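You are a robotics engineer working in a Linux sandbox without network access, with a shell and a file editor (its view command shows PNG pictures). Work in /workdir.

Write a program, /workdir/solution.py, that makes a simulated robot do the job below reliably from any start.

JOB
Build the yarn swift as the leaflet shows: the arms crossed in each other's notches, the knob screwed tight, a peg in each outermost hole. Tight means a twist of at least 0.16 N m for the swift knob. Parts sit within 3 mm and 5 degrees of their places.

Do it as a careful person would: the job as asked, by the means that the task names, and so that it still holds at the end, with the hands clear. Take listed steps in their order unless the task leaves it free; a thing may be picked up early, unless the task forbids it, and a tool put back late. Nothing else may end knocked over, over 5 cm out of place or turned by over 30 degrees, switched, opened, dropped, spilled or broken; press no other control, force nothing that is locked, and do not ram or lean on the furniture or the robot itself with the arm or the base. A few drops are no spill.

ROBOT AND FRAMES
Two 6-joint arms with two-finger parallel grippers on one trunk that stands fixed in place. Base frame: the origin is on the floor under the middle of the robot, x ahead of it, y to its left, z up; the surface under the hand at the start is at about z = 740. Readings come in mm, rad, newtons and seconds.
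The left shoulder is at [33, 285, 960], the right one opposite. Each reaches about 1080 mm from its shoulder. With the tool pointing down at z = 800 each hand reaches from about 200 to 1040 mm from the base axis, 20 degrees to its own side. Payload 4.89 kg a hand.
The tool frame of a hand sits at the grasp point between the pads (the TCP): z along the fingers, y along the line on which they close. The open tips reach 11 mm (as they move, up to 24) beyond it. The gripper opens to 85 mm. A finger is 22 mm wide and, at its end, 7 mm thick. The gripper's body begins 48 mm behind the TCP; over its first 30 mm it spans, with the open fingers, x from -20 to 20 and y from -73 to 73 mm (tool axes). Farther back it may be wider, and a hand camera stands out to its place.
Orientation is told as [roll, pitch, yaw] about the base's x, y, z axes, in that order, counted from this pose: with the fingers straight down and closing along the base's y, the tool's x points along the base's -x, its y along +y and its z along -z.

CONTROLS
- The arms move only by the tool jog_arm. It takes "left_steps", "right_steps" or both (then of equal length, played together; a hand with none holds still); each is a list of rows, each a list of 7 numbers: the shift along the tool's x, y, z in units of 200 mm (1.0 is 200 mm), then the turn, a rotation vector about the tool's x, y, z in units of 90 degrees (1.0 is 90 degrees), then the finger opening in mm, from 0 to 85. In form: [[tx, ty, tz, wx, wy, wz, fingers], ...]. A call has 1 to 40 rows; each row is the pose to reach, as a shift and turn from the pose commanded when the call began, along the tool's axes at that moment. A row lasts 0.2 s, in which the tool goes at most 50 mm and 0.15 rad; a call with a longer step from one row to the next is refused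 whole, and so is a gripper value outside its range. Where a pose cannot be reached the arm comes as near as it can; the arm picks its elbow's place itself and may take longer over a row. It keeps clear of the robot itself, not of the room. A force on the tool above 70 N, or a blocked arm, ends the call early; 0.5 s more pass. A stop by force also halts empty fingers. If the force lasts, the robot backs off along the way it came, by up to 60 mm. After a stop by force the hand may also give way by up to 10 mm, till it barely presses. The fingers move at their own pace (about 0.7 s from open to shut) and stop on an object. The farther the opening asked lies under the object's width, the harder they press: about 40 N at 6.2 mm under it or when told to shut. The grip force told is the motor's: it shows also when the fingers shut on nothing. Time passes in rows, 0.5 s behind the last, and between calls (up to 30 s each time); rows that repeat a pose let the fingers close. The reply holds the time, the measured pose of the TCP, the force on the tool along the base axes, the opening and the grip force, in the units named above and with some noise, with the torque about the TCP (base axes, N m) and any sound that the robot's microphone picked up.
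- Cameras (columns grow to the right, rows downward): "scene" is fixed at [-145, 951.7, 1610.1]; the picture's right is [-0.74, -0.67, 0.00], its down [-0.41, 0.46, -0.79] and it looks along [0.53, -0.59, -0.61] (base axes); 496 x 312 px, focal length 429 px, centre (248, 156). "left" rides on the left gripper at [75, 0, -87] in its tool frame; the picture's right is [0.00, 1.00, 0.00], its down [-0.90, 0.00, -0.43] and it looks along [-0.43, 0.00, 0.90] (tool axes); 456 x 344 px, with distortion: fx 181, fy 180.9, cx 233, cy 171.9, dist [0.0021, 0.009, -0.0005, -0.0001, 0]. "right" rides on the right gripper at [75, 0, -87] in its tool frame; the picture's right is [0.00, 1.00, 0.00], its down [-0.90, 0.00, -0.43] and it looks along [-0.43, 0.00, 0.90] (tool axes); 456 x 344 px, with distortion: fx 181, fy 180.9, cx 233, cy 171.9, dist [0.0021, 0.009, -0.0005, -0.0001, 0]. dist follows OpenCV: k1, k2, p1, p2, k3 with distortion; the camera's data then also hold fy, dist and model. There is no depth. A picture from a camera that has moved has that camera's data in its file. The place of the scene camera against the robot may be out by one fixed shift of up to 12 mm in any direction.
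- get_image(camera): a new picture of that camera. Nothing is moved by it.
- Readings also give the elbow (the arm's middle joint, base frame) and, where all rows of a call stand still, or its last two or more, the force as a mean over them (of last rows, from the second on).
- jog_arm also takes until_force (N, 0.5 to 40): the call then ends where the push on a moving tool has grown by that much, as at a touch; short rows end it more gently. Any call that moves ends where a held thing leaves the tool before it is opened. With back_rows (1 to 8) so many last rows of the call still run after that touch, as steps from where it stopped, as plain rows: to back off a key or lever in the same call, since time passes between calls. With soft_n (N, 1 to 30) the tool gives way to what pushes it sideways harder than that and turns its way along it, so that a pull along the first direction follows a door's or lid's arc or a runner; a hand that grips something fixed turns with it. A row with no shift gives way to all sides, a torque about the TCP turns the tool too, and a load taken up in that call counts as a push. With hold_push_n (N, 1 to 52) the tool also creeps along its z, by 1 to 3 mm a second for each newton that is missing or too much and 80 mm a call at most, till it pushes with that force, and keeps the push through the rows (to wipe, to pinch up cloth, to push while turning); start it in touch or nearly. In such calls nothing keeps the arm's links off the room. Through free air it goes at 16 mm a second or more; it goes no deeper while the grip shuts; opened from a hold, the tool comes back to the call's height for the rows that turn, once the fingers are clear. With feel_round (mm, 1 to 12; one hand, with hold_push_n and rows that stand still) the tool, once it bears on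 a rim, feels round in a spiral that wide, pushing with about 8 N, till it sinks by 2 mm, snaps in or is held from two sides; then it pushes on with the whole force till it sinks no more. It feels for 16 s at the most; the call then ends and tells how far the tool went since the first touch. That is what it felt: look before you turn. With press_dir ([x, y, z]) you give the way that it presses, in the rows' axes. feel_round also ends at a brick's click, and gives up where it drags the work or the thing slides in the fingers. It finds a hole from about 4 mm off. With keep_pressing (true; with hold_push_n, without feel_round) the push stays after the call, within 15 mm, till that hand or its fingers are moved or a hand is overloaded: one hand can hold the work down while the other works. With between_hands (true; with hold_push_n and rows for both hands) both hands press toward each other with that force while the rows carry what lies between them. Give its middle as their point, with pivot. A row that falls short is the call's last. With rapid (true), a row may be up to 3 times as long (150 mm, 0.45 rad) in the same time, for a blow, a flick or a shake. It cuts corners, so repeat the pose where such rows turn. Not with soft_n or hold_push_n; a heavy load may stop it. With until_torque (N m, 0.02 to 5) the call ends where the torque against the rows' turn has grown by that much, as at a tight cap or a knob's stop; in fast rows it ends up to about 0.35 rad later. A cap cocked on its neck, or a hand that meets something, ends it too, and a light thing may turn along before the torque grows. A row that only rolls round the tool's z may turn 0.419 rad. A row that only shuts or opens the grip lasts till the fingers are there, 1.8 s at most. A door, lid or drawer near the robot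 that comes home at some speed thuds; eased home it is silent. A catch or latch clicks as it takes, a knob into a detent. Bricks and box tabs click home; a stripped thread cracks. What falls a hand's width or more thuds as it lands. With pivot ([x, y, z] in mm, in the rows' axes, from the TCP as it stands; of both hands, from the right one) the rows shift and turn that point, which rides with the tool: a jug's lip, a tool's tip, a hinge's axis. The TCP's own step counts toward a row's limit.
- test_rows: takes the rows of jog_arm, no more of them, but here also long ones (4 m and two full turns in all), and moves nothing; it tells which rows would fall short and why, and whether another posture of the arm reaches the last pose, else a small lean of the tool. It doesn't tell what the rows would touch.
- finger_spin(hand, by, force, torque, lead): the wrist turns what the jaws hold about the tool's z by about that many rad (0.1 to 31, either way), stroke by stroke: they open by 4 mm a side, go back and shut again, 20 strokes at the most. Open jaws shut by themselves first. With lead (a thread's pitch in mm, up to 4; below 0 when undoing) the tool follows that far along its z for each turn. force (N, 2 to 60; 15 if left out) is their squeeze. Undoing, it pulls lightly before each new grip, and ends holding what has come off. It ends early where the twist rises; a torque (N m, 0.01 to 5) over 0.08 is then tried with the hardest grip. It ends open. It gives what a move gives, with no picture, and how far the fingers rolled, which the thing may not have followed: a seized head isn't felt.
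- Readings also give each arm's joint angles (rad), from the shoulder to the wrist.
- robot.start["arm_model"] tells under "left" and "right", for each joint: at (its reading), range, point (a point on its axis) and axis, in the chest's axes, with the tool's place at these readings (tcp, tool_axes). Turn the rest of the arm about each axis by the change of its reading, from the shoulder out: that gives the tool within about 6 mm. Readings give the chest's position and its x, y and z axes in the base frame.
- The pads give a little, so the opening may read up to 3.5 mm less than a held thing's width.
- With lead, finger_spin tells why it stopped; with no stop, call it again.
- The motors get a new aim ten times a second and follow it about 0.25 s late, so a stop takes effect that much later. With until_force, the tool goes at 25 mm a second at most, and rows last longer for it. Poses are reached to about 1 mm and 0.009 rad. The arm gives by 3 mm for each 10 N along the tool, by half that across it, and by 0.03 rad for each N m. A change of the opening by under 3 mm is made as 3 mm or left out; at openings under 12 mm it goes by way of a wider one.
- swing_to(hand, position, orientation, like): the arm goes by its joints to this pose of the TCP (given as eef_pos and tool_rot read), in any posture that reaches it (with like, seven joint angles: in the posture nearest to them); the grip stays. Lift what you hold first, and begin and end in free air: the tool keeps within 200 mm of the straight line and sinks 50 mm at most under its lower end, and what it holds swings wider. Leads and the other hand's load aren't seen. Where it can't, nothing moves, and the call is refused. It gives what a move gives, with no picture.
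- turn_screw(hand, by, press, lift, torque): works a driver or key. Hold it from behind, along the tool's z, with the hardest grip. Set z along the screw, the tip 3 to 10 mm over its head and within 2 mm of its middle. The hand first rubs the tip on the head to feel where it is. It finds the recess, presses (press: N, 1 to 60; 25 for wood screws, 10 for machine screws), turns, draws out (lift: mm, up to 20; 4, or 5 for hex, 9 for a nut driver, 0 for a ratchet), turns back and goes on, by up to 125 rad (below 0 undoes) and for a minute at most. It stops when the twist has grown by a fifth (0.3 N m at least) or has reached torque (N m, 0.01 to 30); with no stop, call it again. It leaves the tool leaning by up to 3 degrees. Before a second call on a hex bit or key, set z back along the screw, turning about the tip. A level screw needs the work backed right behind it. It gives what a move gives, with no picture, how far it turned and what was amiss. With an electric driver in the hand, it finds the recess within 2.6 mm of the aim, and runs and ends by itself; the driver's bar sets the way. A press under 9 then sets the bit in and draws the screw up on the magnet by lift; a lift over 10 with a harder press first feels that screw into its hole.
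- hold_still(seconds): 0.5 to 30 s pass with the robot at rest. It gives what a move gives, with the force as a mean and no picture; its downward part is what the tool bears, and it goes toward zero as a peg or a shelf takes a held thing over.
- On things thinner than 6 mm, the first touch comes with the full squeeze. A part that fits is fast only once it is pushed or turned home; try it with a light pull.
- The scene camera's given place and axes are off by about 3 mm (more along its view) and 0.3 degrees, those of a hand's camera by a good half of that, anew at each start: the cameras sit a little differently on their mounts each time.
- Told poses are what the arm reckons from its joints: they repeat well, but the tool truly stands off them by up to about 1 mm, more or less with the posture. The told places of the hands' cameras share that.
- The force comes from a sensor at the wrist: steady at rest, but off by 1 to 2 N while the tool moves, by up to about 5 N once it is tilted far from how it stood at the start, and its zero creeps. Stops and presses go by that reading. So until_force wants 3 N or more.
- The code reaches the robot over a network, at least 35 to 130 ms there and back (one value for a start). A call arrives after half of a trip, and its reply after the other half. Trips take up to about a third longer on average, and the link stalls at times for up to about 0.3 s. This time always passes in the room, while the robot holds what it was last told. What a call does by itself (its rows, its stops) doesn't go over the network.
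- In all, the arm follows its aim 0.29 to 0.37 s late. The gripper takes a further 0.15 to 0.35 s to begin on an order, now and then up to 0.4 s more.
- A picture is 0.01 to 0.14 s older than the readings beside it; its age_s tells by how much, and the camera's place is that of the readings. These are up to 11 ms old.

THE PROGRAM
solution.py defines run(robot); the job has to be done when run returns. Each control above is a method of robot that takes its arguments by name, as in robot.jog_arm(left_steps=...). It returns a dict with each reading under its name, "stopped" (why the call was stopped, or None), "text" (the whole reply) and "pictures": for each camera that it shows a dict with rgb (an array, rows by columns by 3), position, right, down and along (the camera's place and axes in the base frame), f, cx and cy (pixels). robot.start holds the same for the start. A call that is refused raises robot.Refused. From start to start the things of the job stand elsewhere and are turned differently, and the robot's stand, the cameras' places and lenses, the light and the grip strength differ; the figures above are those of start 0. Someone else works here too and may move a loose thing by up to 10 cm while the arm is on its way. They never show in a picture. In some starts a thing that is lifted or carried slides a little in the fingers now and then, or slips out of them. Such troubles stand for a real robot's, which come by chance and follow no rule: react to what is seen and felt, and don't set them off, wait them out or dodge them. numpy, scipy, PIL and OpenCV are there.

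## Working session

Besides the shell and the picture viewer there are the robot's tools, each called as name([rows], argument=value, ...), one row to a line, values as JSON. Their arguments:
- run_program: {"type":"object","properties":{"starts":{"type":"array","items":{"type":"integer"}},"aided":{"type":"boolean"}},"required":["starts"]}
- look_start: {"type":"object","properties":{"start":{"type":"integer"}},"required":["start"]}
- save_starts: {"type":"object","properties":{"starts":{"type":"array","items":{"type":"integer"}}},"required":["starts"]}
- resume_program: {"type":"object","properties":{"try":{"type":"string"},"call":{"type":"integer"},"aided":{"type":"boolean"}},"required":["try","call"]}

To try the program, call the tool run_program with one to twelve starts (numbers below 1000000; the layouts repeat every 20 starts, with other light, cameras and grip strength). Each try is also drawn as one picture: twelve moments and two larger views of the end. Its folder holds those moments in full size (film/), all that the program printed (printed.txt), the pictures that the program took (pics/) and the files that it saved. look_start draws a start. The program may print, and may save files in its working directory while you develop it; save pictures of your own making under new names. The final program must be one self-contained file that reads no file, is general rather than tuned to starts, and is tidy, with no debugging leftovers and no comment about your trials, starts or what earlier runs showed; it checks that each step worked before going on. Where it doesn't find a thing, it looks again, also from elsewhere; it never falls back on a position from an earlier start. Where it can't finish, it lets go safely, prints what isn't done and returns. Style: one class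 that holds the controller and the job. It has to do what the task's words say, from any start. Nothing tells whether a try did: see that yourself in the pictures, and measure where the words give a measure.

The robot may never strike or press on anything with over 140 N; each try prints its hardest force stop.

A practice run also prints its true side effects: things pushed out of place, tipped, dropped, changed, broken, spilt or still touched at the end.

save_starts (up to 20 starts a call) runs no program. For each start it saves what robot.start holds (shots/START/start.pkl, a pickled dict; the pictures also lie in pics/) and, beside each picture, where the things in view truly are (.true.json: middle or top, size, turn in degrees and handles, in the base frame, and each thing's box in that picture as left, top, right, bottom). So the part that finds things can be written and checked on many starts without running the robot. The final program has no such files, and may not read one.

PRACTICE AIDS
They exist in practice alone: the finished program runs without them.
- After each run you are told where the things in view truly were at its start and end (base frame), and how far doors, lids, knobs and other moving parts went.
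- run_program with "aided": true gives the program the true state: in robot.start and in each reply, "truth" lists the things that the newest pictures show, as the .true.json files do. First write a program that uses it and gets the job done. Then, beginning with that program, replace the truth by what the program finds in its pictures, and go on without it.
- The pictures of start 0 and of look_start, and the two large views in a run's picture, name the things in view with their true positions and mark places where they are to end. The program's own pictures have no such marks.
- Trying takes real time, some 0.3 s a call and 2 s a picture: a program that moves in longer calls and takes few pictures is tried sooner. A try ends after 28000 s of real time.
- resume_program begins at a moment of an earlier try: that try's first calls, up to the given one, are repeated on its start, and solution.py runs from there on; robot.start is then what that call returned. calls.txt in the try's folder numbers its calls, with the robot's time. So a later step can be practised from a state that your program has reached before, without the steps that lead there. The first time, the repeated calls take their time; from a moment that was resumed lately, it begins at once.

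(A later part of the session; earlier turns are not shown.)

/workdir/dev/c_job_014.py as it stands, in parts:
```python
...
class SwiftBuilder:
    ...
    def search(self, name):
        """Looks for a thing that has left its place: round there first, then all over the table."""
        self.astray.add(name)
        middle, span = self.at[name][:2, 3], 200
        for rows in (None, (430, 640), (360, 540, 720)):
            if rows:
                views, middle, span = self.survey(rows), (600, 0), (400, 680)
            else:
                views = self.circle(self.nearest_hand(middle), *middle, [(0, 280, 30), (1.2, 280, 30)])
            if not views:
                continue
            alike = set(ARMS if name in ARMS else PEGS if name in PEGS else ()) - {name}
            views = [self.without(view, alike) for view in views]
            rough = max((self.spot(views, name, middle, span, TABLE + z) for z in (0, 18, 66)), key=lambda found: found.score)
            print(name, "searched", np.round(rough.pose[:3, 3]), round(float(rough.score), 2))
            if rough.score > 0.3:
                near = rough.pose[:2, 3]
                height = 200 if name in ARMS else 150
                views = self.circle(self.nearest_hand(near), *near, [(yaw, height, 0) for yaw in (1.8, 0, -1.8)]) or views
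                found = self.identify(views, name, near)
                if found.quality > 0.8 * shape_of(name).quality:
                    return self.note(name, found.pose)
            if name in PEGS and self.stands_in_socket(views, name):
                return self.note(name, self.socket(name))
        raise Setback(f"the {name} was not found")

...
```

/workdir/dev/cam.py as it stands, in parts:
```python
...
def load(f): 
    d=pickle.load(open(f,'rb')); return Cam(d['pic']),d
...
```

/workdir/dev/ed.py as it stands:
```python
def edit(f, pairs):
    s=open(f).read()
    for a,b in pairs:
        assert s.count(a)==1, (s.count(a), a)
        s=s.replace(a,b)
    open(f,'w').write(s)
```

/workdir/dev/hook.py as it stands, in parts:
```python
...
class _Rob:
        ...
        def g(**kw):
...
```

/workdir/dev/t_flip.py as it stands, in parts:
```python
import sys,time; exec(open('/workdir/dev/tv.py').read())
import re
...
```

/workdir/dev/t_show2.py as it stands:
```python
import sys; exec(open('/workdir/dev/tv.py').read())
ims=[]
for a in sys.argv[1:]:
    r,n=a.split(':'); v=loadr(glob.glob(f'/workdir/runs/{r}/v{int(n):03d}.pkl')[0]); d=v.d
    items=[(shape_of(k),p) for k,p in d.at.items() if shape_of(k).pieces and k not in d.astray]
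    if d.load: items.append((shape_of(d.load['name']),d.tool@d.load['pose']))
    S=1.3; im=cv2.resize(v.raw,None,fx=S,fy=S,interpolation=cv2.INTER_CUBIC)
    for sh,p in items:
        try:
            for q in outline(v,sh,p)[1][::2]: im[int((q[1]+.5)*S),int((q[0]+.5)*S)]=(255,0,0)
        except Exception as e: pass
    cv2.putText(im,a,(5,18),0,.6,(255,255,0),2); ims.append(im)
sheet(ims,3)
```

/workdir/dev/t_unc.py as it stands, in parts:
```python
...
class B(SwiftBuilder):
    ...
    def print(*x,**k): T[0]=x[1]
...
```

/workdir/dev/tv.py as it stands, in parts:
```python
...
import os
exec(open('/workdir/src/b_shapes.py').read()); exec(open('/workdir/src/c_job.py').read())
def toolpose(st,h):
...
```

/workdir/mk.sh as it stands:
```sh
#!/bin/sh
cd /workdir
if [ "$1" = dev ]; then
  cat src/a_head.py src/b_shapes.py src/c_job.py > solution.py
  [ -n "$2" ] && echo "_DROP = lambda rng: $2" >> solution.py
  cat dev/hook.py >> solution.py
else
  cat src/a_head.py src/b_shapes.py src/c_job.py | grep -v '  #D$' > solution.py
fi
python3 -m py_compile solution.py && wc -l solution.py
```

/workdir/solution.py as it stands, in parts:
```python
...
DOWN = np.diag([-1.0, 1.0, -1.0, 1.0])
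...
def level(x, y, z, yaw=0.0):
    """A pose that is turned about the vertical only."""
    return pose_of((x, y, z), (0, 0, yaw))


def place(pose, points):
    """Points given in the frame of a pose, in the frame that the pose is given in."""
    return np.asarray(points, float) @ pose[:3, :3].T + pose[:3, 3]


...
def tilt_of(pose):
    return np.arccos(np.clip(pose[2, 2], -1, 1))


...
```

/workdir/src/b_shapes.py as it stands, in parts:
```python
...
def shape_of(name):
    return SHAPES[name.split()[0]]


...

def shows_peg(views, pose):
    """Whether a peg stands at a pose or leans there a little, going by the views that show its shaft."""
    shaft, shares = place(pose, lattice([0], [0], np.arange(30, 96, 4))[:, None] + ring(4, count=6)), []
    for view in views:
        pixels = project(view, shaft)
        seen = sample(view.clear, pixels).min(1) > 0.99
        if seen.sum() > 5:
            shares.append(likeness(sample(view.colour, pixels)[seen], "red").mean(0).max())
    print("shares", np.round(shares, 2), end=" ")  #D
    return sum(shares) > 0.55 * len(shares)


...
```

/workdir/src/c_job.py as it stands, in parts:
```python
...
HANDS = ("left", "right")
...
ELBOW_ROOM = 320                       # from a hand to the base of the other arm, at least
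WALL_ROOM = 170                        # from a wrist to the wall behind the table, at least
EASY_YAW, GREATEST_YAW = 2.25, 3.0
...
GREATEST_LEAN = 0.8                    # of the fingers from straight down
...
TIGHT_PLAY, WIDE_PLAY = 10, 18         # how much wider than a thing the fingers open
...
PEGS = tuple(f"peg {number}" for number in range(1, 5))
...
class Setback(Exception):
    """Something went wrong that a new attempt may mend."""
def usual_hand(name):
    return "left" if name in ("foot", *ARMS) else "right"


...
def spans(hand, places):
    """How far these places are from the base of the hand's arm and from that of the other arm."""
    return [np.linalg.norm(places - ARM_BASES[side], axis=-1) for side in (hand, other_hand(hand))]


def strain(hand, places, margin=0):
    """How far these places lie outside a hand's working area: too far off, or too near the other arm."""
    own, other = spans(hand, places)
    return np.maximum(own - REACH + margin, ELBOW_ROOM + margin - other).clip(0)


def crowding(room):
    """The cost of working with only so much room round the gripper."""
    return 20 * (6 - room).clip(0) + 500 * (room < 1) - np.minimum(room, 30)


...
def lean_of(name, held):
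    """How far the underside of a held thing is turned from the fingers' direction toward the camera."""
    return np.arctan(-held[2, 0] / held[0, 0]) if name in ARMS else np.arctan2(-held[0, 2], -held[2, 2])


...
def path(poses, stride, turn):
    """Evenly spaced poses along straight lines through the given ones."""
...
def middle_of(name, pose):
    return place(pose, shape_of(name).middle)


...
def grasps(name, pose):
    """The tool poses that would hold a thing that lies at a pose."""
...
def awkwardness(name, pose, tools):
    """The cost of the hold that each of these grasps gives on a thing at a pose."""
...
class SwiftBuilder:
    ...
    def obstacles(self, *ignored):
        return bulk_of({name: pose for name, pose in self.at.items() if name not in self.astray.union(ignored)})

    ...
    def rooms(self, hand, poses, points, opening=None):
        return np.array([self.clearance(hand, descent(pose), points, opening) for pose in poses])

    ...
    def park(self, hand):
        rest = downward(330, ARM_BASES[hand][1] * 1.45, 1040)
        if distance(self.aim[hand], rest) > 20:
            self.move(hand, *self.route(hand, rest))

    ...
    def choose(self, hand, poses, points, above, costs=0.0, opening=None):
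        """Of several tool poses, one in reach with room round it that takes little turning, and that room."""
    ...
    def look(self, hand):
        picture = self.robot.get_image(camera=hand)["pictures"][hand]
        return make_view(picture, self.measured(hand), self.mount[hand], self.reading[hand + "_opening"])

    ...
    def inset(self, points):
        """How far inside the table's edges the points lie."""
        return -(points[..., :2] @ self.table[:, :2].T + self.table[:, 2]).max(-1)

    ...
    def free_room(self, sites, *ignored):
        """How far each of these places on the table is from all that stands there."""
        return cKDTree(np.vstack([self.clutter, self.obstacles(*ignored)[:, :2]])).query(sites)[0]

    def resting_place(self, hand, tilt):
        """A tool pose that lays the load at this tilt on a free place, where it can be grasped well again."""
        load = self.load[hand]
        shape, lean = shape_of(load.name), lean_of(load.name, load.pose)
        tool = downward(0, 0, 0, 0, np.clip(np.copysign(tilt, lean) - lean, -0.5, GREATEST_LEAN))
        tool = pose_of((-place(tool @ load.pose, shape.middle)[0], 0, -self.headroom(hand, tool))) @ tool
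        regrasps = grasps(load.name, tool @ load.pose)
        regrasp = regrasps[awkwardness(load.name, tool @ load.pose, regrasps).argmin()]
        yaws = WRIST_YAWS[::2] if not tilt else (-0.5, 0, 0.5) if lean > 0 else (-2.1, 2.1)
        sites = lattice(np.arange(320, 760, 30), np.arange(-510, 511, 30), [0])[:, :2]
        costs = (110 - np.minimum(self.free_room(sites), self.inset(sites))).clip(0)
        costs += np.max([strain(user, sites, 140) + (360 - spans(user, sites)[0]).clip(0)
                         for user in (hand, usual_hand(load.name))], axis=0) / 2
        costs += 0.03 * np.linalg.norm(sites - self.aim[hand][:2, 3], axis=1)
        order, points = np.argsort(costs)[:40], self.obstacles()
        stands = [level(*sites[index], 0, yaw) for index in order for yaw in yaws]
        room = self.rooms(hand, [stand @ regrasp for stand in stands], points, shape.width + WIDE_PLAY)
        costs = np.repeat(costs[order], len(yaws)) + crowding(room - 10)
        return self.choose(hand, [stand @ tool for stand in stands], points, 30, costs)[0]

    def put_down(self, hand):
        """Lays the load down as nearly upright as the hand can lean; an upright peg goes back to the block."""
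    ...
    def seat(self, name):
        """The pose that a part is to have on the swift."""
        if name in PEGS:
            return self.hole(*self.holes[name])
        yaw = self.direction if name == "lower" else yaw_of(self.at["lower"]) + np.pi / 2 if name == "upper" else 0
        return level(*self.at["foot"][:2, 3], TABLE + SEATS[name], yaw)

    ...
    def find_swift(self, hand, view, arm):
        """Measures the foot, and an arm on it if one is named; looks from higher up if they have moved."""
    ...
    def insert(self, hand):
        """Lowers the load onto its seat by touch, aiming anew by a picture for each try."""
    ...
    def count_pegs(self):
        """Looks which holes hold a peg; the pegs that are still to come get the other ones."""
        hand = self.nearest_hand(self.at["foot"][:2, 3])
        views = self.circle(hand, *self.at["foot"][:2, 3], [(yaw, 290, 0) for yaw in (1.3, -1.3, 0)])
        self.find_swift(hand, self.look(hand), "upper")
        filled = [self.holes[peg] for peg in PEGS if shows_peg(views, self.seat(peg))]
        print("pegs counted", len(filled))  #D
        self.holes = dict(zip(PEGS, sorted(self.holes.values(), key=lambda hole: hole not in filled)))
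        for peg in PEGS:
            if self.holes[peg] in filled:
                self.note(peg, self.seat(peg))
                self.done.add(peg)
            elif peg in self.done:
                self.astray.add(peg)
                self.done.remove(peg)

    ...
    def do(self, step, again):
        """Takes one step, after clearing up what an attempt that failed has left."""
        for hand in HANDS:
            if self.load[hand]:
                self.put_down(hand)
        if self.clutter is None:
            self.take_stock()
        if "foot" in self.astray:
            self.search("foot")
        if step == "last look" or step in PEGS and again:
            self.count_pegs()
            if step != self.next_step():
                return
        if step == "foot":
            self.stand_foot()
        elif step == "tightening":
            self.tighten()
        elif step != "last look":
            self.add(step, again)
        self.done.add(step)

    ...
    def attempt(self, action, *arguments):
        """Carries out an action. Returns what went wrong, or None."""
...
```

```bash
cd /workdir; cat > /tmp/e.py <<'E'
import sys; sys.path.insert(0,'/workdir/dev')
from ed import edit
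edit('/workdir/src/c_job.py',[
('''        costs = (110 - np.minimum(self.free_room(sites), self.inset(sites))).clip(0)
        costs += np.max([strain(user, sites, 140) + (360 - spans(user, sites)[0]).clip(0)
                         for user in (hand, usual_hand(load.name))], axis=0) / 2
        costs += 0.03 * np.linalg.norm(sites - self.aim[hand][:2, 3], axis=1)
        order, points = np.argsort(costs)[:40], self.obstacles()
        stands = [level(*sites[index], 0, yaw) for index in order for yaw in yaws]
        room = self.rooms(hand, [stand @ regrasp for stand in stands], points, shape.width + WIDE_PLAY)
        costs = np.repeat(costs[order], len(yaws)) + crowding(room - 10)
        return self.choose(hand, [stand @ tool for stand in stands], points, 30, costs)[0]
''','''        wrists = sites + np.array([place(level(0, 0, 0, yaw) @ regrasp, (0, 0, -WRIST))[None, :2] for yaw in yaws])
        costs = np.max([strain(user, part, 140) + (360 - spans(user, part)[0]).clip(0) for user, part in
                        product((hand, usual_hand(load.name)), np.broadcast_arrays(sites, wrists))], axis=0) / 2
        costs += (110 - np.minimum(self.free_room(sites), self.inset(sites))).clip(0)
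        costs += 0.03 * np.linalg.norm(sites - self.aim[hand][:2, 3], axis=1)
        order, points = np.argsort(costs.min(0))[:40], self.obstacles()
        stands = [level(*sites[index], 0, yaw) for yaw in yaws for index in order]
        room = self.rooms(hand, [stand @ regrasp for stand in stands], points, shape.width + WIDE_PLAY)
        costs = costs[:, order].ravel() + crowding(room - 10)
        return self.choose(hand, [stand @ tool for stand in stands], points, 30, costs)[0]
'''),
('''WALL_ROOM = 170 ''','''WRIST = 220                            # how far behind the TCP a leaning hand's reach is reckoned
WALL_ROOM = 170 '''),
('''        self.find_swift(hand, self.look(hand), "upper")
        filled = [self.holes[peg] for peg in PEGS if shows_peg(views, self.seat(peg))]
''','''        if not views:
            self.park(hand)
            raise Setback("the pegs could not be looked at")
        self.find_swift(hand, views[-1], "upper")
        filled = [self.holes[peg] for peg in PEGS if shows_peg(views, self.seat(peg), peg in self.done)]
'''),
('''            if self.load[hand]:
                self.put_down(hand)
        if self.clutter is None:
''','''            if self.load[hand]:
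                self.put_down(hand)
            if tilt_of(self.aim[hand] @ DOWN) > 0.3:
                self.attempt(self.park, hand)
        if self.clutter is None:
'''),
])
edit('/workdir/src/b_shapes.py',[
('''def shows_peg(views, pose):
    """Whether a peg stands at a pose or leans there a little, going by the views that show its shaft."""
''','''def shows_peg(views, pose, if_hidden=False):
    """Whether a peg stands at a pose or leans there a little, going by the views that show its shaft."""
'''),
('''    return sum(shares) > 0.55 * len(shares)
''','''    return np.mean(shares) > 0.55 if shares else if_hidden
'''),
])
E
python3 /tmp/e.py && ./mk.sh && awk 'length>120' solution.py; ls runs/035_start259/s*.pkl; grep -h "peg . identified\|laid down first" runs/035*/log.txt | cut -c1-150 | head -60
```

```text
1656 solution.py
runs/035_start259/s000_foot.pkl
runs/035_start259/s066_bush.pkl
runs/035_start259/s091_lower.pkl
runs/035_start259/s1008_peg4.pkl
runs/035_start259/s1155_lastlook.pkl
runs/035_start259/s117_upper.pkl
runs/035_start259/s142_washer.pkl
runs/035_start259/s169_knob.pkl
runs/035_start259/s194_tightening.pkl
runs/035_start259/s212_peg1.pkl
runs/035_start259/s237_peg2.pkl
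runs/035_start259/s253_peg2.pkl
runs/035_start259/s313_peg3.pkl
runs/035_start259/s338_peg4.pkl
runs/035_start259/s354_peg4.pkl
runs/035_start259/s448_peg4.pkl
runs/035_start259/s591_peg4.pkl
runs/035_start259/s748_peg4.pkl
runs/035_start259/s757_peg1.pkl
runs/035_start259/s919_peg1.pkl
runs/035_start259/s975_peg1.pkl
v80lc411 v81lc415 v82lc419 peg 2 identified [491.6 -24.5 747.1] [-0.76  0.65  0.02] 1.0
SETBACK peg 2 the peg 2 has to be laid down first
v91rc517 v92rc521 v93rc525 peg 2 identified [ 482.6 -470.1  746.9] [0.53 0.85 0.02] 1.0
v77rc394 v78rc398 v79rc402 peg 2 identified [528.7  10.8 746.9] [ 0.28 -0.96  0.02] 0.99
SETBACK peg 2 the peg 2 has to be laid down first
v88rc495 v89rc499 v90rc503 peg 2 identified [ 693.8 -484.9  746.7] [ 0.88 -0.48  0.02] 0.97
v99rc559 v100rc563 v101rc567 peg 2 identified [ 693.8 -485.2  747. ] [ 0.88 -0.48  0.02] 0.98
v69rc361 v70rc365 v71rc369 peg 4 identified [ 698.  -100.   747.1] [-0.57  0.82  0.02] 1.0
SETBACK peg 4 the peg 4 has to be laid down first
v80rc457 v81rc461 v82rc465 peg 4 identified [ 623.3 -434.7  747.1] [0.5  0.87 0.02] 0.99
v91rc506 v92rc510 v93rc514 peg 4 identified [ 624.  -438.6  746.7] [0.5  0.86 0.02] 0.99
v87rc986 v88rc990 v89rc994 peg 4 identified [637.5 -57.5 746.9] [-0.33  0.94  0.02] 0.98
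v63lc317 v64lc321 v65lc325 peg 2 identified [575.7 103.7 746.8] [0.94 0.35 0.02] 0.99
SETBACK peg 2 the peg 2 has to be laid down first
v77rc423 v78rc427 v79rc431 peg 2 identified [ 657.8 -242.6  747.2] [ 1.   -0.    0.02] 0.99
v101rc543 v102rc547 v103rc551 peg 4 identified [496.4 -61.5 746.5] [-0.53  0.84  0.02] 0.99
SETBACK peg 4 the peg 4 has to be laid down first
v116rc713 v117rc717 v118rc721 peg 4 identified [394.4 -34.7 746.3] [ 0.88 -0.47  0.02] 0.98
v77lc403 v78lc407 v79lc411 peg 4 identified [569.2  35.1 744.7] [ 0.8  -0.59  0.02] 0.37
v80lc415 v81lc419 v82lc423 peg 4 identified [555.2  12.4 754.2] [ 0.92 -0.38  0.02] 0.31
v89lc443 v90lc447 v91lc451 peg 4 identified [564.1  26.3 747.5] [ 0.86 -0.5   0.02] 0.39
v92lc455 v93lc459 v94lc463 peg 4 identified [602.5 -24.8 755.6] [-0.14  0.99  0.02] 0.38
v95rc469 v96rc473 v97rc477 peg 4 identified [651.3 -26.7 757.6] [-0.71  0.71  0.02] 0.43
v103rc499 v104rc503 v105rc507 peg 4 identified [669.5 -26.8 749.3] [-0.79  0.13  0.6 ] 0.65
SETBACK peg 4 the peg 4 has to be laid down first
v114rc587 v115rc591 v116rc595 peg 4 identified [ 710.8 -320.9  747.1] [0.5  0.87 0.02] 0.99
v66rc335 v67rc339 v68rc343 peg 2 identified [625.3 -94.8 746.5] [-0.01 -1.    0.02] 0.94
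SETBACK peg 2 the peg 2 has to be laid down first
v81rc483 v82rc487 v83rc491 peg 2 identified [ 609.4 -299.   745.8] [ 0.85 -0.53  0.02] 0.99
v89rc516 v90rc520 v91rc524 peg 2 identified [ 646.1 -275.1  783.3] [-0.19  0.91 -0.36] 0.88
SETBACK peg 2 the peg 2 has to be laid down first
v108lc661 v109lc665 v110lc669 peg 2 identified [412.6  44.9 746.7] [0.48 0.88 0.02] 0.96
v54rc278 v55rc282 v56rc286 peg 2 identified [ 661.2 -309.5  747.4] [-0.94 -0.34  0.02] 0.92
v75rc379 v76rc383 v77rc387 peg 4 identified [ 649.4 -298.2  747.2] [-0.83  0.56  0.02] 0.99
SETBACK peg 4 the peg 4 has to be laid down first
v86lc481 v87lc485 v88lc489 peg 4 identified [485.4  99.  747. ] [0.53 0.85 0.02] 0.97
SETBACK peg 4 the peg 4 has to be laid down first
v97lc642 v98lc646 v99lc650 peg 4 identified [422.5 154.2 746.5] [0.88 0.48 0.02] 0.99
SETBACK peg 4 the peg 4 has to be laid down first
v106lc808 v107lc812 v108lc816 peg 1 identified [423.  154.8 746.5] [0.88 0.47 0.02] 0.98
SETBACK peg 1 the peg 1 has to be laid down first
v139rc1051 v140rc1055 v141rc1059 peg 4 identified [ 543.5 -536.3  746.9] [0.87 0.49 0.02] 0.98
```

```bash
cd /workdir; cat > dev/t_rest.py <<'E'
import sys,time; exec(open('/workdir/dev/tv.py').read())
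import importlib
class B(SwiftBuilder):
    def reaches(self,hand,pose,above=0): return True
for f in sorted(glob.glob('/workdir/runs/03[0-5]*/s*.pkl')):
    try: st=pickle.load(open(f,'rb'))
    except Exception as e: print(f,e); continue
    for h in HANDS:
        L=st['load'][h]
        if not L: continue
        b=B.__new__(B); vars(b).update(st)
        tilts,lean=shape_of(L.name).tilts,abs(lean_of(L.name,L.pose))
        if L.name in PEGS and lean<.5: continue
        tilt=next((t for t in tilts if lean-t<GREATEST_LEAN+.05),tilts[-1])
        t=time.time(); g=b.resting_place(h,tilt); p=g@L.pose
        tools=grasps(L.name,p); r=tools[awkwardness(L.name,p,tools).argmin()]
        w=place(r,(0,0,-280))[:2]
        print(f[14:],h,L.name,round(tilt,2),np.round(middle_of(L.name,p)),np.round(p[:3,2],1),'wrist span',np.round(spans(usual_hand(L.name),w)),'free',np.round(b.free_room(middle_of(L.name,p)[:2])),round(time.time()-t,1))
E
python3 dev/t_rest.py
```

```text
030_start121/s425_knob.pkl right knob 1.57 [ 440. -420.  759.] [ 0.8 -0.5 -0.3] wrist span [ 581. 1104.] free 120.0 0.7
030_start123/s686_knob.pkl right knob 1.57 [ 500. -300.  759.] [ 0.8 -0.5 -0.3] wrist span [ 631. 1038.] free 112.0 0.9
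030_start123/s949_peg1.pkl right peg 1 1.55 [ 590. -300.  748.] [ 1. -0.  0.] wrist span [ 754. 1035.] free 112.0 0.7
030_start125/s448_knob.pkl right knob 1.57 [ 590. -510.  759.] [ 0.8 -0.5 -0.3] wrist span [ 747. 1261.] free 114.0 1.4
030_start125/s630_peg1.pkl right peg 1 1.55 [ 650. -450.  748.] [ 0.5 -0.9  0. ] wrist span [ 730. 1265.] free 114.0 0.8
030_start125/s900_peg3.pkl right peg 3 1.55 [ 650. -450.  748.] [0.5 0.9 0. ] wrist span [715. 978.] free 114.0 0.7
030_start128/s305_knob.pkl right knob 0 [410. -60. 754.] [-0.  0.  1.] wrist span [502. 594.] free 117.0 4.1
030_start128/s550_peg1.pkl right peg 1 1.55 [ 590. -420.  748.] [1. 0. 0.] wrist span [ 744. 1122.] free 115.0 1.1
030_start129/s393_peg1.pkl right peg 1 1.55 [ 620. -510.  748.] [0.5 0.9 0. ] wrist span [ 675. 1001.] free 143.0 0.9
030_start67/s427_knob.pkl right knob 1.57 [ 440. -420.  759.] [ 0.8 -0.5 -0.3] wrist span [ 581. 1104.] free 113.0 0.9
030_start67/s741_peg3.pkl right peg 3 1.55 [ 620. -420.  748.] [0.9 0.5 0. ] wrist span [ 755. 1050.] free 124.0 0.8
030_start78/s509_knob.pkl right knob 1.57 [ 530. -510.  759.] [ 0.8 -0.5 -0.3] wrist span [ 689. 1228.] free 111.0 1.5
030_start78/s765_peg1.pkl right peg 1 1.55 [ 530. -510.  748.] [ 0.5 -0.9  0. ] wrist span [ 640. 1256.] free 111.0 1.0
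031_start154/s160_lower.pkl left lower 0 [500. 210. 749.] [0. 0. 1.] wrist span [488. 768.] free 116.0 2.0
032_start147/s235_upper.pkl right upper 0 [440. 150. 749.] [ 0. -0.  1.] wrist span [464. 717.] free 120.0 4.0
032_start149/s197_lower.pkl left lower 0 [440.  60. 749.] [-0. -0.  1.] wrist span [523. 612.] free 116.0 2.1
032_start151/s175_lower.pkl left lower 0 [500. 450. 749.] [0. 0. 1.] wrist span [441. 975.] free 125.0 1.7
032_start166/s184_lower.pkl right lower 0 [440. 240. 749.] [0. 0. 1.] wrist span [420. 762.] free 101.0 6.1
032_start178/s171_lower.pkl left lower 0 [500.  60. 749.] [ 0. -0.  1.] wrist span [569. 651.] free 159.0 3.2
033_start145/s168_lower.pkl left lower 0 [680. 180. 749.] [-0.  0.  1.] wrist span [665. 863.] free 109.0 1.9
033_start149/s269_upper.pkl left upper 0 [440.  60. 749.] [-0.  0.  1.] wrist span [515. 583.] free 116.0 3.1
033_start151/s203_upper.pkl left upper 0 [620. 240. 756.] [ 0.  -0.6  0.8] wrist span [619. 887.] free 118.0 2.9
033_start166/s187_upper.pkl left upper 0 [470. 270. 749.] [-0. -0.  1.] wrist span [467. 819.] free 131.0 3.0
033_start167/s198_upper.pkl left upper 0 [500. 210. 749.] [-0. -0.  1.] wrist span [506. 798.] free 122.0 2.4
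033_start180/s230_lower.pkl left lower 0 [620. 270. 749.] [-0. -0.  1.] wrist span [580. 889.] free 120.0 3.2
033_start180/s346_upper.pkl right upper 0 [440. 180. 749.] [-0. -0.  1.] wrist span [467. 683.] free 106.0 4.7
033_start187/s216_lower.pkl left lower 0 [440. 150. 749.] [ 0. -0.  1.] wrist span [466. 685.] free 120.0 3.2
033_start198/s197_lower.pkl right lower 0 [470. -60. 749.] [-0.  0.  1.] wrist span [631. 546.] free 122.0 3.2
033_start199/s201_upper.pkl left upper 0 [620. 150. 757.] [0.5 0.8 0.3] wrist span [572. 788.] free 128.0 3.0
033_start199/s248_upper.pkl right upper 0 [500. 120. 749.] [ 0. -0.  1.] wrist span [559. 717.] free 118.0 3.2
034_start198/s202_lower.pkl left lower 0 [440.  60. 749.] [-0. -0.  1.] wrist span [523. 612.] free 120.0 3.0
034_start198/s261_lower.pkl left lower 0 [500.  60. 749.] [0. 0. 1.] wrist span [569. 651.] free 159.0 3.1
034_start202/s216_upper.pkl left upper 0 [560. 210. 749.] [-0. -0.  1.] wrist span [513. 785.] free 140.0 1.9
034_start202/s275_upper.pkl left upper 0 [560. 150. 749.] [-0.  0.  1.] wrist span [552. 728.] free 132.0 1.9
034_start206/s175_lower.pkl left lower 0 [500. 270. 749.] [-0.  0.  1.] wrist span [465. 818.] free 135.0 3.6
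034_start206/s317_upper.pkl right upper 0 [590. 180. 749.] [-0.  0.  1.] wrist span [596. 777.] free 96.0 6.5
034_start207/s198_upper.pkl left upper 0 [500. 270. 749.] [0. 0. 1.] wrist span [435. 802.] free 140.0 2.6
034_start219/s171_lower.pkl left lower 0 [500. 120. 749.] [-0. -0.  1.] wrist span [533. 697.] free 119.0 1.6
034_start222/s196_lower.pkl left lower 0 [530. 120. 749.] [ 0. -0.  1.] wrist span [558. 716.] free 115.0 1.7
034_start222/s327_upper.pkl left upper 0 [530. 120. 749.] [ 0. -0.  1.] wrist span [575. 692.] free 115.0 1.9
034_start222/s386_upper.pkl left upper 0 [530. 120. 749.] [ 0. -0.  1.] wrist span [575. 692.] free 115.0 1.9
034_start226/s149_lower.pkl left lower 0 [470. 270. 749.] [-0. -0. -1.] wrist span [387. 804.] free 130.0 3.8
034_start226/s206_lower.pkl left lower 0 [380. 240. 749.] [-0.  0.  1.] wrist span [367. 733.] free 114.0 3.8
035_start240/s482_peg2.pkl right peg 2 1.55 [ 500. -420.  748.] [0.5 0.9 0. ] wrist span [578. 854.] free 122.0 0.7
035_start242/s464_peg2.pkl right peg 2 1.55 [ 500. -510.  748.] [ 0.9 -0.5  0. ] wrist span [ 657. 1209.] free 74.0 1.9
035_start244/s422_peg4.pkl right peg 4 1.55 [ 650. -390.  748.] [0.5 0.9 0. ] wrist span [730. 937.] free 131.0 0.5
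035_start248/s388_peg2.pkl right peg 2 1.55 [ 590. -420.  748.] [1. 0. 0.] wrist span [ 744. 1122.] free 115.0 1.1
035_start248/s678_peg4.pkl right peg 4 1.55 [440. -60. 748.] [ 0.9 -0.5  0. ] wrist span [623. 814.] free 115.0 1.5
035_start250/s552_peg4.pkl right peg 4 1.55 [ 620. -300.  754.] [ 0.5 -0.9  0.1] wrist span [ 674. 1130.] free 115.0 0.5
035_start255/s452_peg2.pkl right peg 2 1.55 [ 620. -390.  748.] [ 0.9 -0.5  0. ] wrist span [ 751. 1180.] free 109.0 1.6
035_start258/s628_peg2.pkl right peg 2 1.55 [ 530. -510.  753.] [ 0.5 -0.9  0. ] wrist span [ 641. 1257.] free 110.0 1.0
035_start259/s448_peg4.pkl right peg 4 1.55 [ 590. -510.  748.] [ 0.5 -0.9  0. ] wrist span [ 695. 1284.] free 105.0 1.5
035_start259/s591_peg4.pkl right peg 4 1.55 [ 590. -510.  748.] [0.9 0.5 0. ] wrist span [ 718. 1095.] free 105.0 1.8
035_start259/s748_peg4.pkl right peg 4 1.55 [ 590. -510.  748.] [0.9 0.5 0. ] wrist span [ 718. 1095.] free 105.0 2.0
035_start259/s919_peg1.pkl right peg 1 1.55 [ 590. -510.  748.] [0.9 0.5 0. ] wrist span [ 718. 1095.] free 105.0 1.6
```

```bash
cd /workdir; cp src/c_job.py dev/c_job_036.py; cp src/b_shapes.py dev/b_shapes_036.py; ./mk.sh dev '{str(n): rng.uniform(0.2, 0.95) for n in rng.choice(["bush","washer","knob","peg 2","peg 4"], 2, replace=False)}'
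```

```text
1743 solution.py
```

run_program(starts=[259,248,242,250,261,263,265,269], aided=true)

```text
start 259: the program ran to its end; ended at 873 s after 624 calls; force stops 0; side effects: none; picture: runs/036_start259/film.png
truly, at the start (base frame, mm): 
truly, at the end (base frame, mm): swift foot middle [588.0, -48.0, 786.0], turned 9.0 degrees; swift arm middle [588.0, -48.0, 806.0], turned -106.0 degrees; swift arm middle [588.0, -48.0, 806.0], turned -16.0 degrees; brass washer middle [588.0, -48.0, 817.0], turned -85.0 degrees; yarn peg middle [687.0, -331.0, 799.0], turned -69.0 degrees; yarn peg middle [703.0, -373.0, 799.0], turned -69.0 degrees; yarn peg middle [825.0, -114.0, 748.0], turned -179.0 degrees; yarn peg middle [633.0, 105.0, 851.0], turned 6.0 degrees; swift knob middle [588.0, -48.0, 835.0], turned -135.0 degrees; fittings board middle [461.0, -351.0, 748.0], turned -84.0 degrees
peg 2 the peg 2 is not in the fingers | peg 2 there is no room to grasp the peg 2 | peg 2 there is no room to grasp the peg 2 | peg 2 there is no room to grasp the peg 2 | peg 2 there is no room to grasp the peg 2 | peg 2 there is no room to grasp the peg 2 | peg 2 there is no room to grasp the peg 2 | peg 2 there is no room to grasp the peg 2 END t 872.5 8

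start 248: the program ran to its end; ended at 939 s after 745 calls; force stops 0; side effects: none; picture: runs/036_start248/film.png
truly, at the start (base frame, mm): swift foot middle [448.0, 167.0, 786.0], turned 143.0 degrees; bearing bush middle [486.0, -137.0, 746.0], turned 99.0 degrees; swift arm middle [480.0, -40.0, 749.0], turned 7.0 degrees; swift arm middle [473.0, 382.0, 749.0], turned 1.0 degrees; brass washer middle [438.0, -297.0, 758.0], turned -89.0 degrees; yarn peg middle [571.0, -141.0, 799.0], turned -96.0 degrees; yarn peg middle [566.0, -186.0, 799.0], turned -96.0 degrees; yarn peg middle [562.0, -231.0, 799.0], turned -96.0 degrees; yarn peg middle [557.0, -276.0, 799.0], turned -96.0 degrees; swift knob middle [354.0, -183.0, 754.0], turned -59.0 degrees; yarn peg block middle [564.0, -208.0, 751.0], turned -96.0 degrees; fittings board middle [438.0, -297.0, 748.0], turned -89.0 degrees; leaflet middle [804.0, 104.0, 873.0], turned -85.0 degrees
truly, at the end (base frame, mm): swift foot middle [448.0, 164.0, 786.0], turned 140.0 degrees; swift arm middle [448.0, 164.0, 806.0], turned -52.0 degrees; swift arm middle [448.0, 164.0, 806.0], turned -141.0 degrees; brass washer middle [448.0, 165.0, 817.0], turned -166.0 degrees; yarn peg middle [324.0, 62.0, 851.0], turned -39.0 degrees; yarn peg middle [350.0, 291.0, 851.0], turned -155.0 degrees; yarn peg middle [547.0, 38.0, 851.0], turned 90.0 degrees; yarn peg middle [572.0, 266.0, 851.0], turned 115.0 degrees; swift knob middle [448.0, 164.0, 835.0], turned -58.0 degrees; fittings board middle [438.0, -297.0, 748.0], turned -89.0 degrees
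peg 2 the peg 2 is not in the fingers | peg 2 the peg 2 has to be laid down first | peg 4 the peg 4 is not in the fingers | peg 4 the peg 4 has to be laid down first END t 939.4 12

start 242: the program ran to its end; ended at 725 s after 558 calls; force stops 0; side effects: none; picture: runs/036_start242/film.png
truly, at the start (base frame, mm): 
truly, at the end (base frame, mm): swift foot middle [654.0, -29.0, 786.0], turned -33.0 degrees; bearing bush middle [654.0, -29.0, 791.0], turned 12.0 degrees; swift arm middle [654.0, -29.0, 806.0], turned -143.0 degrees; swift arm middle [654.0, -29.0, 806.0], turned -54.0 degrees; yarn peg middle [526.0, -124.0, 851.0], turned -65.0 degrees; yarn peg middle [747.0, -159.0, 851.0], turned -129.0 degrees; yarn peg middle [561.0, 101.0, 851.0], turned 79.0 degrees; yarn peg middle [782.0, 67.0, 851.0], turned -158.0 degrees; swift knob middle [654.0, -29.0, 835.0], turned 70.0 degrees
bush the bush is not in the fingers | peg 2 the peg 2 is not in the fingers | peg 2 the peg 2 has to be laid down first END t 724.6 12

start 250: the program ran to its end; ended at 1031 s after 737 calls; force stops 0; side effects: none; picture: runs/036_start250/film.png
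truly, at the start (base frame, mm): swift foot middle [747.0, 137.0, 786.0], turned -88.0 degrees; bearing bush middle [478.0, 104.0, 746.0], turned -58.0 degrees; swift arm middle [618.0, 373.0, 749.0], turned 4.0 degrees; swift arm middle [608.0, 510.0, 749.0], turned -20.0 degrees; brass washer middle [495.0, -163.0, 758.0], turned -103.0 degrees; yarn peg middle [720.0, -17.0, 799.0], turned -119.0 degrees; yarn peg middle [698.0, -56.0, 799.0], turned -119.0 degrees; yarn peg middle [675.0, -95.0, 799.0], turned -119.0 degrees; yarn peg middle [653.0, -134.0, 799.0], turned -119.0 degrees; swift knob middle [638.0, -306.0, 754.0], turned -2.0 degrees; fittings board middle [495.0, -163.0, 748.0], turned -103.0 degrees; yarn peg block middle [687.0, -76.0, 751.0], turned -119.0 degrees; leaflet middle [949.0, 222.0, 873.0], turned -93.0 degrees
truly, at the end (base frame, mm): swift foot middle [597.0, 68.0, 786.0], turned -120.0 degrees; swift arm middle [597.0, 68.0, 806.0], turned 85.0 degrees; swift arm middle [597.0, 68.0, 806.0], turned -5.0 degrees; brass washer middle [596.0, 68.0, 817.0], turned -113.0 degrees; yarn peg middle [584.0, -91.0, 851.0], turned 31.0 degrees; yarn peg middle [756.0, 53.0, 851.0], turned -119.0 degrees; yarn peg middle [437.0, 83.0, 851.0], turned -111.0 degrees; yarn peg middle [610.0, 228.0, 851.0], turned -160.0 degrees; swift knob middle [597.0, 68.0, 835.0], turned 1.0 degrees
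upper the upper is not in the fingers | washer the washer is not in the fingers | washer the washer would not go into its place | peg 4 the peg 4 is not in the fingers | peg 4 the peg 4 has to be laid down first END t 1031.0 12

start 261: the program ran to its end; ended at 909 s after 625 calls; force stops 0; side effects: none; picture: runs/036_start261/film.png
truly, at the start (base frame, mm): swift foot middle [564.0, 131.0, 786.0], turned -5.0 degrees; bearing bush middle [437.0, 61.0, 746.0], turned 120.0 degrees; swift arm middle [534.0, 371.0, 749.0], turned 3.0 degrees; swift arm middle [604.0, 472.0, 749.0], turned 2.0 degrees; brass washer middle [474.0, -194.0, 758.0], turned -89.0 degrees; yarn peg middle [608.0, -30.0, 799.0], turned -103.0 degrees; yarn peg middle [597.0, -74.0, 799.0], turned -103.0 degrees; yarn peg middle [587.0, -118.0, 799.0], turned -103.0 degrees; yarn peg middle [577.0, -162.0, 799.0], turned -103.0 degrees; swift knob middle [470.0, -395.0, 754.0], turned 39.0 degrees; yarn peg block middle [592.0, -96.0, 751.0], turned -103.0 degrees; fittings board middle [474.0, -194.0, 748.0], turned -89.0 degrees; leaflet middle [858.0, 175.0, 873.0], turned -81.0 degrees
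truly, at the end (base frame, mm): swift foot middle [544.0, 111.0, 786.0], turned -68.0 degrees; swift arm middle [544.0, 112.0, 806.0], turned 102.0 degrees; swift arm middle [544.0, 112.0, 806.0], turned 13.0 degrees; brass washer middle [544.0, 111.0, 817.0], turned -72.0 degrees; yarn peg middle [578.0, -44.0, 851.0], turned -30.0 degrees; yarn peg middle [701.0, 147.0, 851.0], turned -126.0 degrees; yarn peg middle [388.0, 76.0, 851.0], turned 59.0 degrees; yarn peg middle [510.0, 268.0, 851.0], turned -165.0 degrees; swift knob middle [544.0, 111.0, 835.0], turned 42.0 degrees
peg 2 the peg 2 is not in the fingers | peg 4 the peg 4 is not in the fingers | peg 4 the peg 4 has to be laid down first END t 908.8 12

start 263: the program ran to its end; ended at 777 s after 523 calls; force stops 0; side effects: none; picture: runs/036_start263/film.png
truly, at the start (base frame, mm): swift foot middle [620.0, 185.0, 786.0], turned 114.0 degrees; bearing bush middle [763.0, -267.0, 746.0], turned 144.0 degrees; swift arm middle [664.0, 381.0, 749.0], turned -3.0 degrees; swift arm middle [587.0, 502.0, 749.0], turned 3.0 degrees; brass washer middle [552.0, -82.0, 758.0], turned -88.0 degrees; yarn peg middle [667.0, -39.0, 799.0], turned -98.0 degrees; yarn peg middle [661.0, -84.0, 799.0], turned -98.0 degrees; yarn peg middle [655.0, -128.0, 799.0], turned -98.0 degrees; yarn peg middle [649.0, -173.0, 799.0], turned -98.0 degrees; swift knob middle [479.0, -86.0, 754.0], turned 176.0 degrees; fittings board middle [552.0, -82.0, 748.0], turned -88.0 degrees; yarn peg block middle [658.0, -106.0, 751.0], turned -98.0 degrees; leaflet middle [878.0, 95.0, 873.0], turned -88.0 degrees
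truly, at the end (base frame, mm): swift foot middle [510.0, 145.0, 786.0], turned 98.0 degrees; swift arm middle [510.0, 145.0, 806.0], turned 4.0 degrees; swift arm middle [510.0, 144.0, 806.0], turned -86.0 degrees; brass washer middle [510.0, 145.0, 817.0], turned -73.0 degrees; yarn peg middle [521.0, -16.0, 851.0], turned -102.0 degrees; yarn peg middle [669.0, 157.0, 851.0], turned -83.0 degrees; yarn peg middle [350.0, 132.0, 851.0], turned -26.0 degrees; yarn peg middle [498.0, 304.0, 851.0], turned -156.0 degrees; swift knob middle [510.0, 145.0, 835.0], turned 163.0 degrees
bush the bush is not in the fingers | peg 2 the peg 2 is not in the fingers | peg 2 the peg 2 has to be laid down first END t 777.2 12

start 265: the program ran to its end; ended at 801 s after 714 calls; force stops 0; side effects: none; picture: runs/036_start265/film.png
truly, at the start (base frame, mm): swift foot middle [578.0, 30.0, 786.0], turned -164.0 degrees; bearing bush middle [520.0, -204.0, 754.0], turned -54.0 degrees; swift arm middle [675.0, 221.0, 749.0], turned -175.0 degrees; swift arm middle [672.0, 313.0, 749.0], turned 8.0 degrees; brass washer middle [501.0, -303.0, 758.0], turned -88.0 degrees; yarn peg middle [741.0, -180.0, 799.0], turned -93.0 degrees; yarn peg middle [739.0, -225.0, 799.0], turned -93.0 degrees; yarn peg middle [736.0, -270.0, 799.0], turned -93.0 degrees; yarn peg middle [734.0, -315.0, 799.0], turned -93.0 degrees; swift knob middle [489.0, -123.0, 754.0], turned 84.0 degrees; fittings board middle [501.0, -303.0, 748.0], turned -88.0 degrees; yarn peg block middle [738.0, -247.0, 751.0], turned -93.0 degrees
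truly, at the end (base frame, mm): swift foot middle [578.0, 30.0, 786.0], turned -165.0 degrees; swift arm middle [577.0, 30.0, 806.0], turned -171.0 degrees; swift arm middle [577.0, 30.0, 806.0], turned -79.0 degrees; brass washer middle [577.0, 30.0, 817.0], turned -107.0 degrees; yarn peg middle [741.0, -180.0, 799.0], turned -93.0 degrees; yarn peg middle [739.0, -225.0, 799.0], turned -93.0 degrees; yarn peg middle [670.0, 196.0, 748.0], turned -159.0 degrees; yarn peg middle [548.0, 188.0, 851.0], turned 176.0 degrees; swift knob middle [578.0, 30.0, 835.0], turned 105.0 degrees
bush the bush is not in the fingers | peg 2 the peg 2 is not in the fingers | peg 2 the right hand has no clear way | peg 2 the right hand has no clear way | peg 2 the right hand has no clear way | peg 2 the right hand has no clear way | peg 2 the right hand has no clear way | peg 2 the right hand has no clear way | peg 2 the right hand has no clear way END t 792.2 8

start 269: the program ran to its end; ended at 577 s after 339 calls; force stops 0; side effects: none; picture: runs/036_start269/film.png
truly, at the start (base frame, mm): swift foot middle [654.0, 7.0, 786.0], turned -178.0 degrees; bearing bush middle [521.0, 69.0, 746.0], turned 97.0 degrees; swift arm middle [526.0, 184.0, 749.0], turned 172.0 degrees; swift arm middle [670.0, 291.0, 749.0], turned 3.0 degrees; brass washer middle [417.0, -341.0, 758.0], turned -108.0 degrees; yarn peg middle [620.0, -216.0, 799.0], turned -114.0 degrees; yarn peg middle [602.0, -257.0, 799.0], turned -114.0 degrees; yarn peg middle [583.0, -298.0, 799.0], turned -114.0 degrees; yarn peg middle [565.0, -339.0, 799.0], turned -114.0 degrees; swift knob middle [540.0, -130.0, 754.0], turned -112.0 degrees; yarn peg block middle [592.0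, -277.0, 751.0], turned -114.0 degrees; cotton reel middle [896.0, -570.0, 768.0], turned -90.0 degrees; fittings board middle [417.0, -341.0, 748.0], turned -108.0 degrees; leaflet middle [885.0, -25.0, 873.0], turned -100.0 degrees; cotton reel middle [946.0, -500.0, 768.0], turned -90.0 degrees
truly, at the end (base frame, mm): swift foot middle [614.0, -13.0, 786.0], turned 148.0 degrees; swift arm middle [614.0, -13.0, 806.0], turned -157.0 degrees; swift arm middle [614.0, -13.0, 806.0], turned -67.0 degrees; brass washer middle [614.0, -13.0, 817.0], turned -118.0 degrees; yarn peg middle [677.0, -160.0, 850.0], turned -115.0 degrees; yarn peg middle [467.0, -74.0, 851.0], turned -69.0 degrees; yarn peg middle [762.0, 50.0, 851.0], turned -114.0 degrees; yarn peg middle [552.0, 135.0, 852.0], turned -143.0 degrees; swift knob middle [614.0, -13.0, 835.0], turned -78.0 degrees; fittings board middle [417.0, -341.0, 748.0], turned -108.0 degrees
washer the washer is not in the fingers | knob the knob is not in the fingers END t 577.0 12
```

```bash
cd /workdir; grep -n -A32 "DROP peg 2" runs/036_start259/log.txt | cut -c1-200; echo; grep -n -A36 "DROP peg 2" runs/036_start265/log.txt | cut -c1-200; tail -8 runs/036_start265/log.txt | cut -c1-200
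```

```text
112:  DROP peg 2 7 18
113-SETBACK peg 2 the peg 2 is not in the fingers
114--- peg 2 t 497.9 call 274
115-v53rc278 v54rc282 v55rc286 foot seen [587.  -48.4] 1.0
116-upper seen [ 0.8 -0.3 -0.2] 0.1 1.0
117-shares [1. 1. 1.] shares [0. 0.] shares [0.24 0.   0.18] shares [0. 0.] pegs counted 1
118-v56rc290 v57rc294 upper seen [ 0.5 -0.5 -0.1] -0.4 0.99
119-stage near peg 2 searched [ 759. -130.  812.] 0.38
120-shares [0.01] v58rc298 v59lc300 v60rc302 v61lc304 v62rc306 v63lc308 stage table peg 2 searched [ 824. -108.  740.] 0.94
121-v64rc314 v65rc318 v66rc322 peg 2 identified [ 825.4 -167.1  747.8] [-0.01  1.    0.02] 0.76
122-turn cross 0.0 3.0 3.0
123-grasp [825. -95. 768.] -1.56 -1.15 -13.1 v67rc327 peg 2 measured [ 825.1 -166.3  747.8] 0.84
124-grasp [ 825. -108.  768.] -1.57 -1.15 -13.1 turn cross 0.0 -202.8 -202.8
125-SETBACK peg 2 there is no room to grasp the peg 2
126--- peg 2 t 564.0 call 328
127-v68rc343 v69rc347 v70rc351 foot seen [587.2 -48.6] 1.0
128-upper seen [ 0.7 -0.1 -0.2] 0.4 0.99
129-shares [1. 1. 1.] shares [0. 0.] shares [0.24 0.18 0.18] shares [0. 0.] pegs counted 1
130-v71rc355 v72rc359 upper seen [ 1.   0.5 -0. ] -0.1 0.99
131-stage near peg 2 searched [ 823. -110.  740.] 0.91
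132-v73rc363 v74rc367 v75rc371 peg 2 identified [ 825.5 -167.   749.3] [-0.01  1.    0.02] 0.78
133-turn cross 0.0 3.0 3.0
134-grasp [825. -95. 768.] -1.56 -1.15 -13.1 v76rc376 peg 2 measured [ 825.4 -166.   749.3] 0.82
135-grasp [ 825. -108.  768.] -1.56 -1.15 -13.2 turn cross 0.0 -202.8 -202.8
136-SETBACK peg 2 there is no room to grasp the peg 2
137--- peg 2 t 613.7 call 377
138-v77rc392 v78rc396 v79rc400 foot seen [586.9 -48.4] 0.99
139-upper seen [ 0.8 -0.2 -0.2] 0.1 0.99
140-shares [1. 1. 1.] shares [0. 0.] shares [0.24 0.13 0.18] shares [0. 0.] pegs counted 1
141-v80rc404 v81rc408 upper seen [ 1.1 -0.2 -0.2] -0.2 0.96
142-stage near peg 2 searched [ 823. -110.  740.] 0.93
143-v82rc412 v83rc416 v84rc420 peg 2 identified [ 825.6 -167.2  750.2] [-0.01  1.    0.02] 0.73
144-turn cross 0.0 3.0 3.0

99:  DROP peg 2 11 15
100-SETBACK peg 2 the peg 2 is not in the fingers
101--- peg 2 t 538.9 call 287
102-v55lc293 v56lc297 v57lc301 foot seen [577.4  29.3] 1.0
103-upper seen [ 0.5  0.1 -0.2] -0.0 0.99
104-shares [1.] shares [0. 0.] shares [0. 0. 0.] shares [0.   0.01 0.19] pegs counted 1
105-v58rc307 foot seen [578.1  29.7] 0.98
106-lower seen [ 0.6 -0.5  0. ] -1.7 0.99
107-peg 2 sits [ 1.3 -1.8  1.2] 0.8 0.1
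108-v59rc311 foot seen [577.9  29.1] 1.0
109-lower seen [ 0.5 -0.5  0.1] 0.1 0.99
110-peg 2 sits [ 0.1 -0.1  0.1] 0.0 0.02
111-v60lc317 v61lc321 upper seen [ 0.2  0.  -0.2] 1.7 0.95
112-stage near peg 2 searched [667. 198. 740.] 0.98
113-v62lc325 v63lc329 v64lc333 peg 2 identified [691.3 148.2 746.5] [-0.4   0.91  0.02] 0.99
114-turn cross -0.4 -10.4 -0.4
115-v65rc344 foot seen [577.7  29.9] 0.99
116-upper seen [-0.1 -0.1  0. ] -0.2 1.0
117-v66rc347 foot seen [577.9  29.8] 1.0
118-upper seen [-0.1 -0.1  0.1] -0.1 1.0
119-v67rc353 foot seen [578.4  29.9] 1.0
120-upper seen [-0.5  0.3  0. ] 3.6 1.0
121-grasp [662. 214. 768.] -1.15 -1.15 29.8 SETBACK peg 2 the right hand has no clear way
122--- peg 2 t 625.4 call 388
123-v68lc394 v69lc398 v70lc402 foot seen [577.5  28.8] 1.0
124-upper seen [-0.   0.5 -0.2] -0.0 0.94
125-shares [1. 1.] shares [0. 0. 0.] shares [0. 0.] shares [0. 0. 0.] pegs counted 1
126-turn cross 0.0 3.0 3.0
127-grasp [662. 214. 768.] -1.15 -1.15 30.5 SETBACK peg 2 the right hand has no clear way
128--- peg 2 t 656.1 call 444
129-v71lc448 v72lc452 v73lc456 foot seen [577.8  29. ] 1.0
130-upper seen [-0.1  0.4 -0.2] 0.1 0.94
131-shares [1. 1.] shares [0. 0. 0.] shares [0. 0.] shares [0. 0. 0.] pegs counted 1
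132-turn cross 0.0 3.0 3.0
133-grasp [662. 214. 768.] -1.15 -1.15 30.4 SETBACK peg 2 the right hand has no clear way
134--- peg 2 t 683.4 call 498
135-v74lc502 v75lc506 v76lc510 foot seen [577.6  29.4] 1.0
v83lc664 v84lc668 v85lc672 foot seen [577.8  29.2] 1.0
upper seen [-0.2  0.3 -0.2] -0.0 0.94
shares [1. 1.] shares [0. 0. 0.] shares [0. 0.] shares [0. 0. 0.] pegs counted 1
turn cross 0.0 3.0 3.0
grasp [662. 214. 768.] -1.15 -1.15 30.4 SETBACK peg 2 the right hand has no clear way
Stopped: the right hand has no clear way
Not done: peg 2, peg 3, peg 4, last look
END t 792.2 8
```

```bash
cd /workdir; python3 dev/t_show2.py 036_start259:64 036_start259:65 036_start259:66 036_start259:67 036_start265:63 036_start265:67
```

```text
(no output)
```

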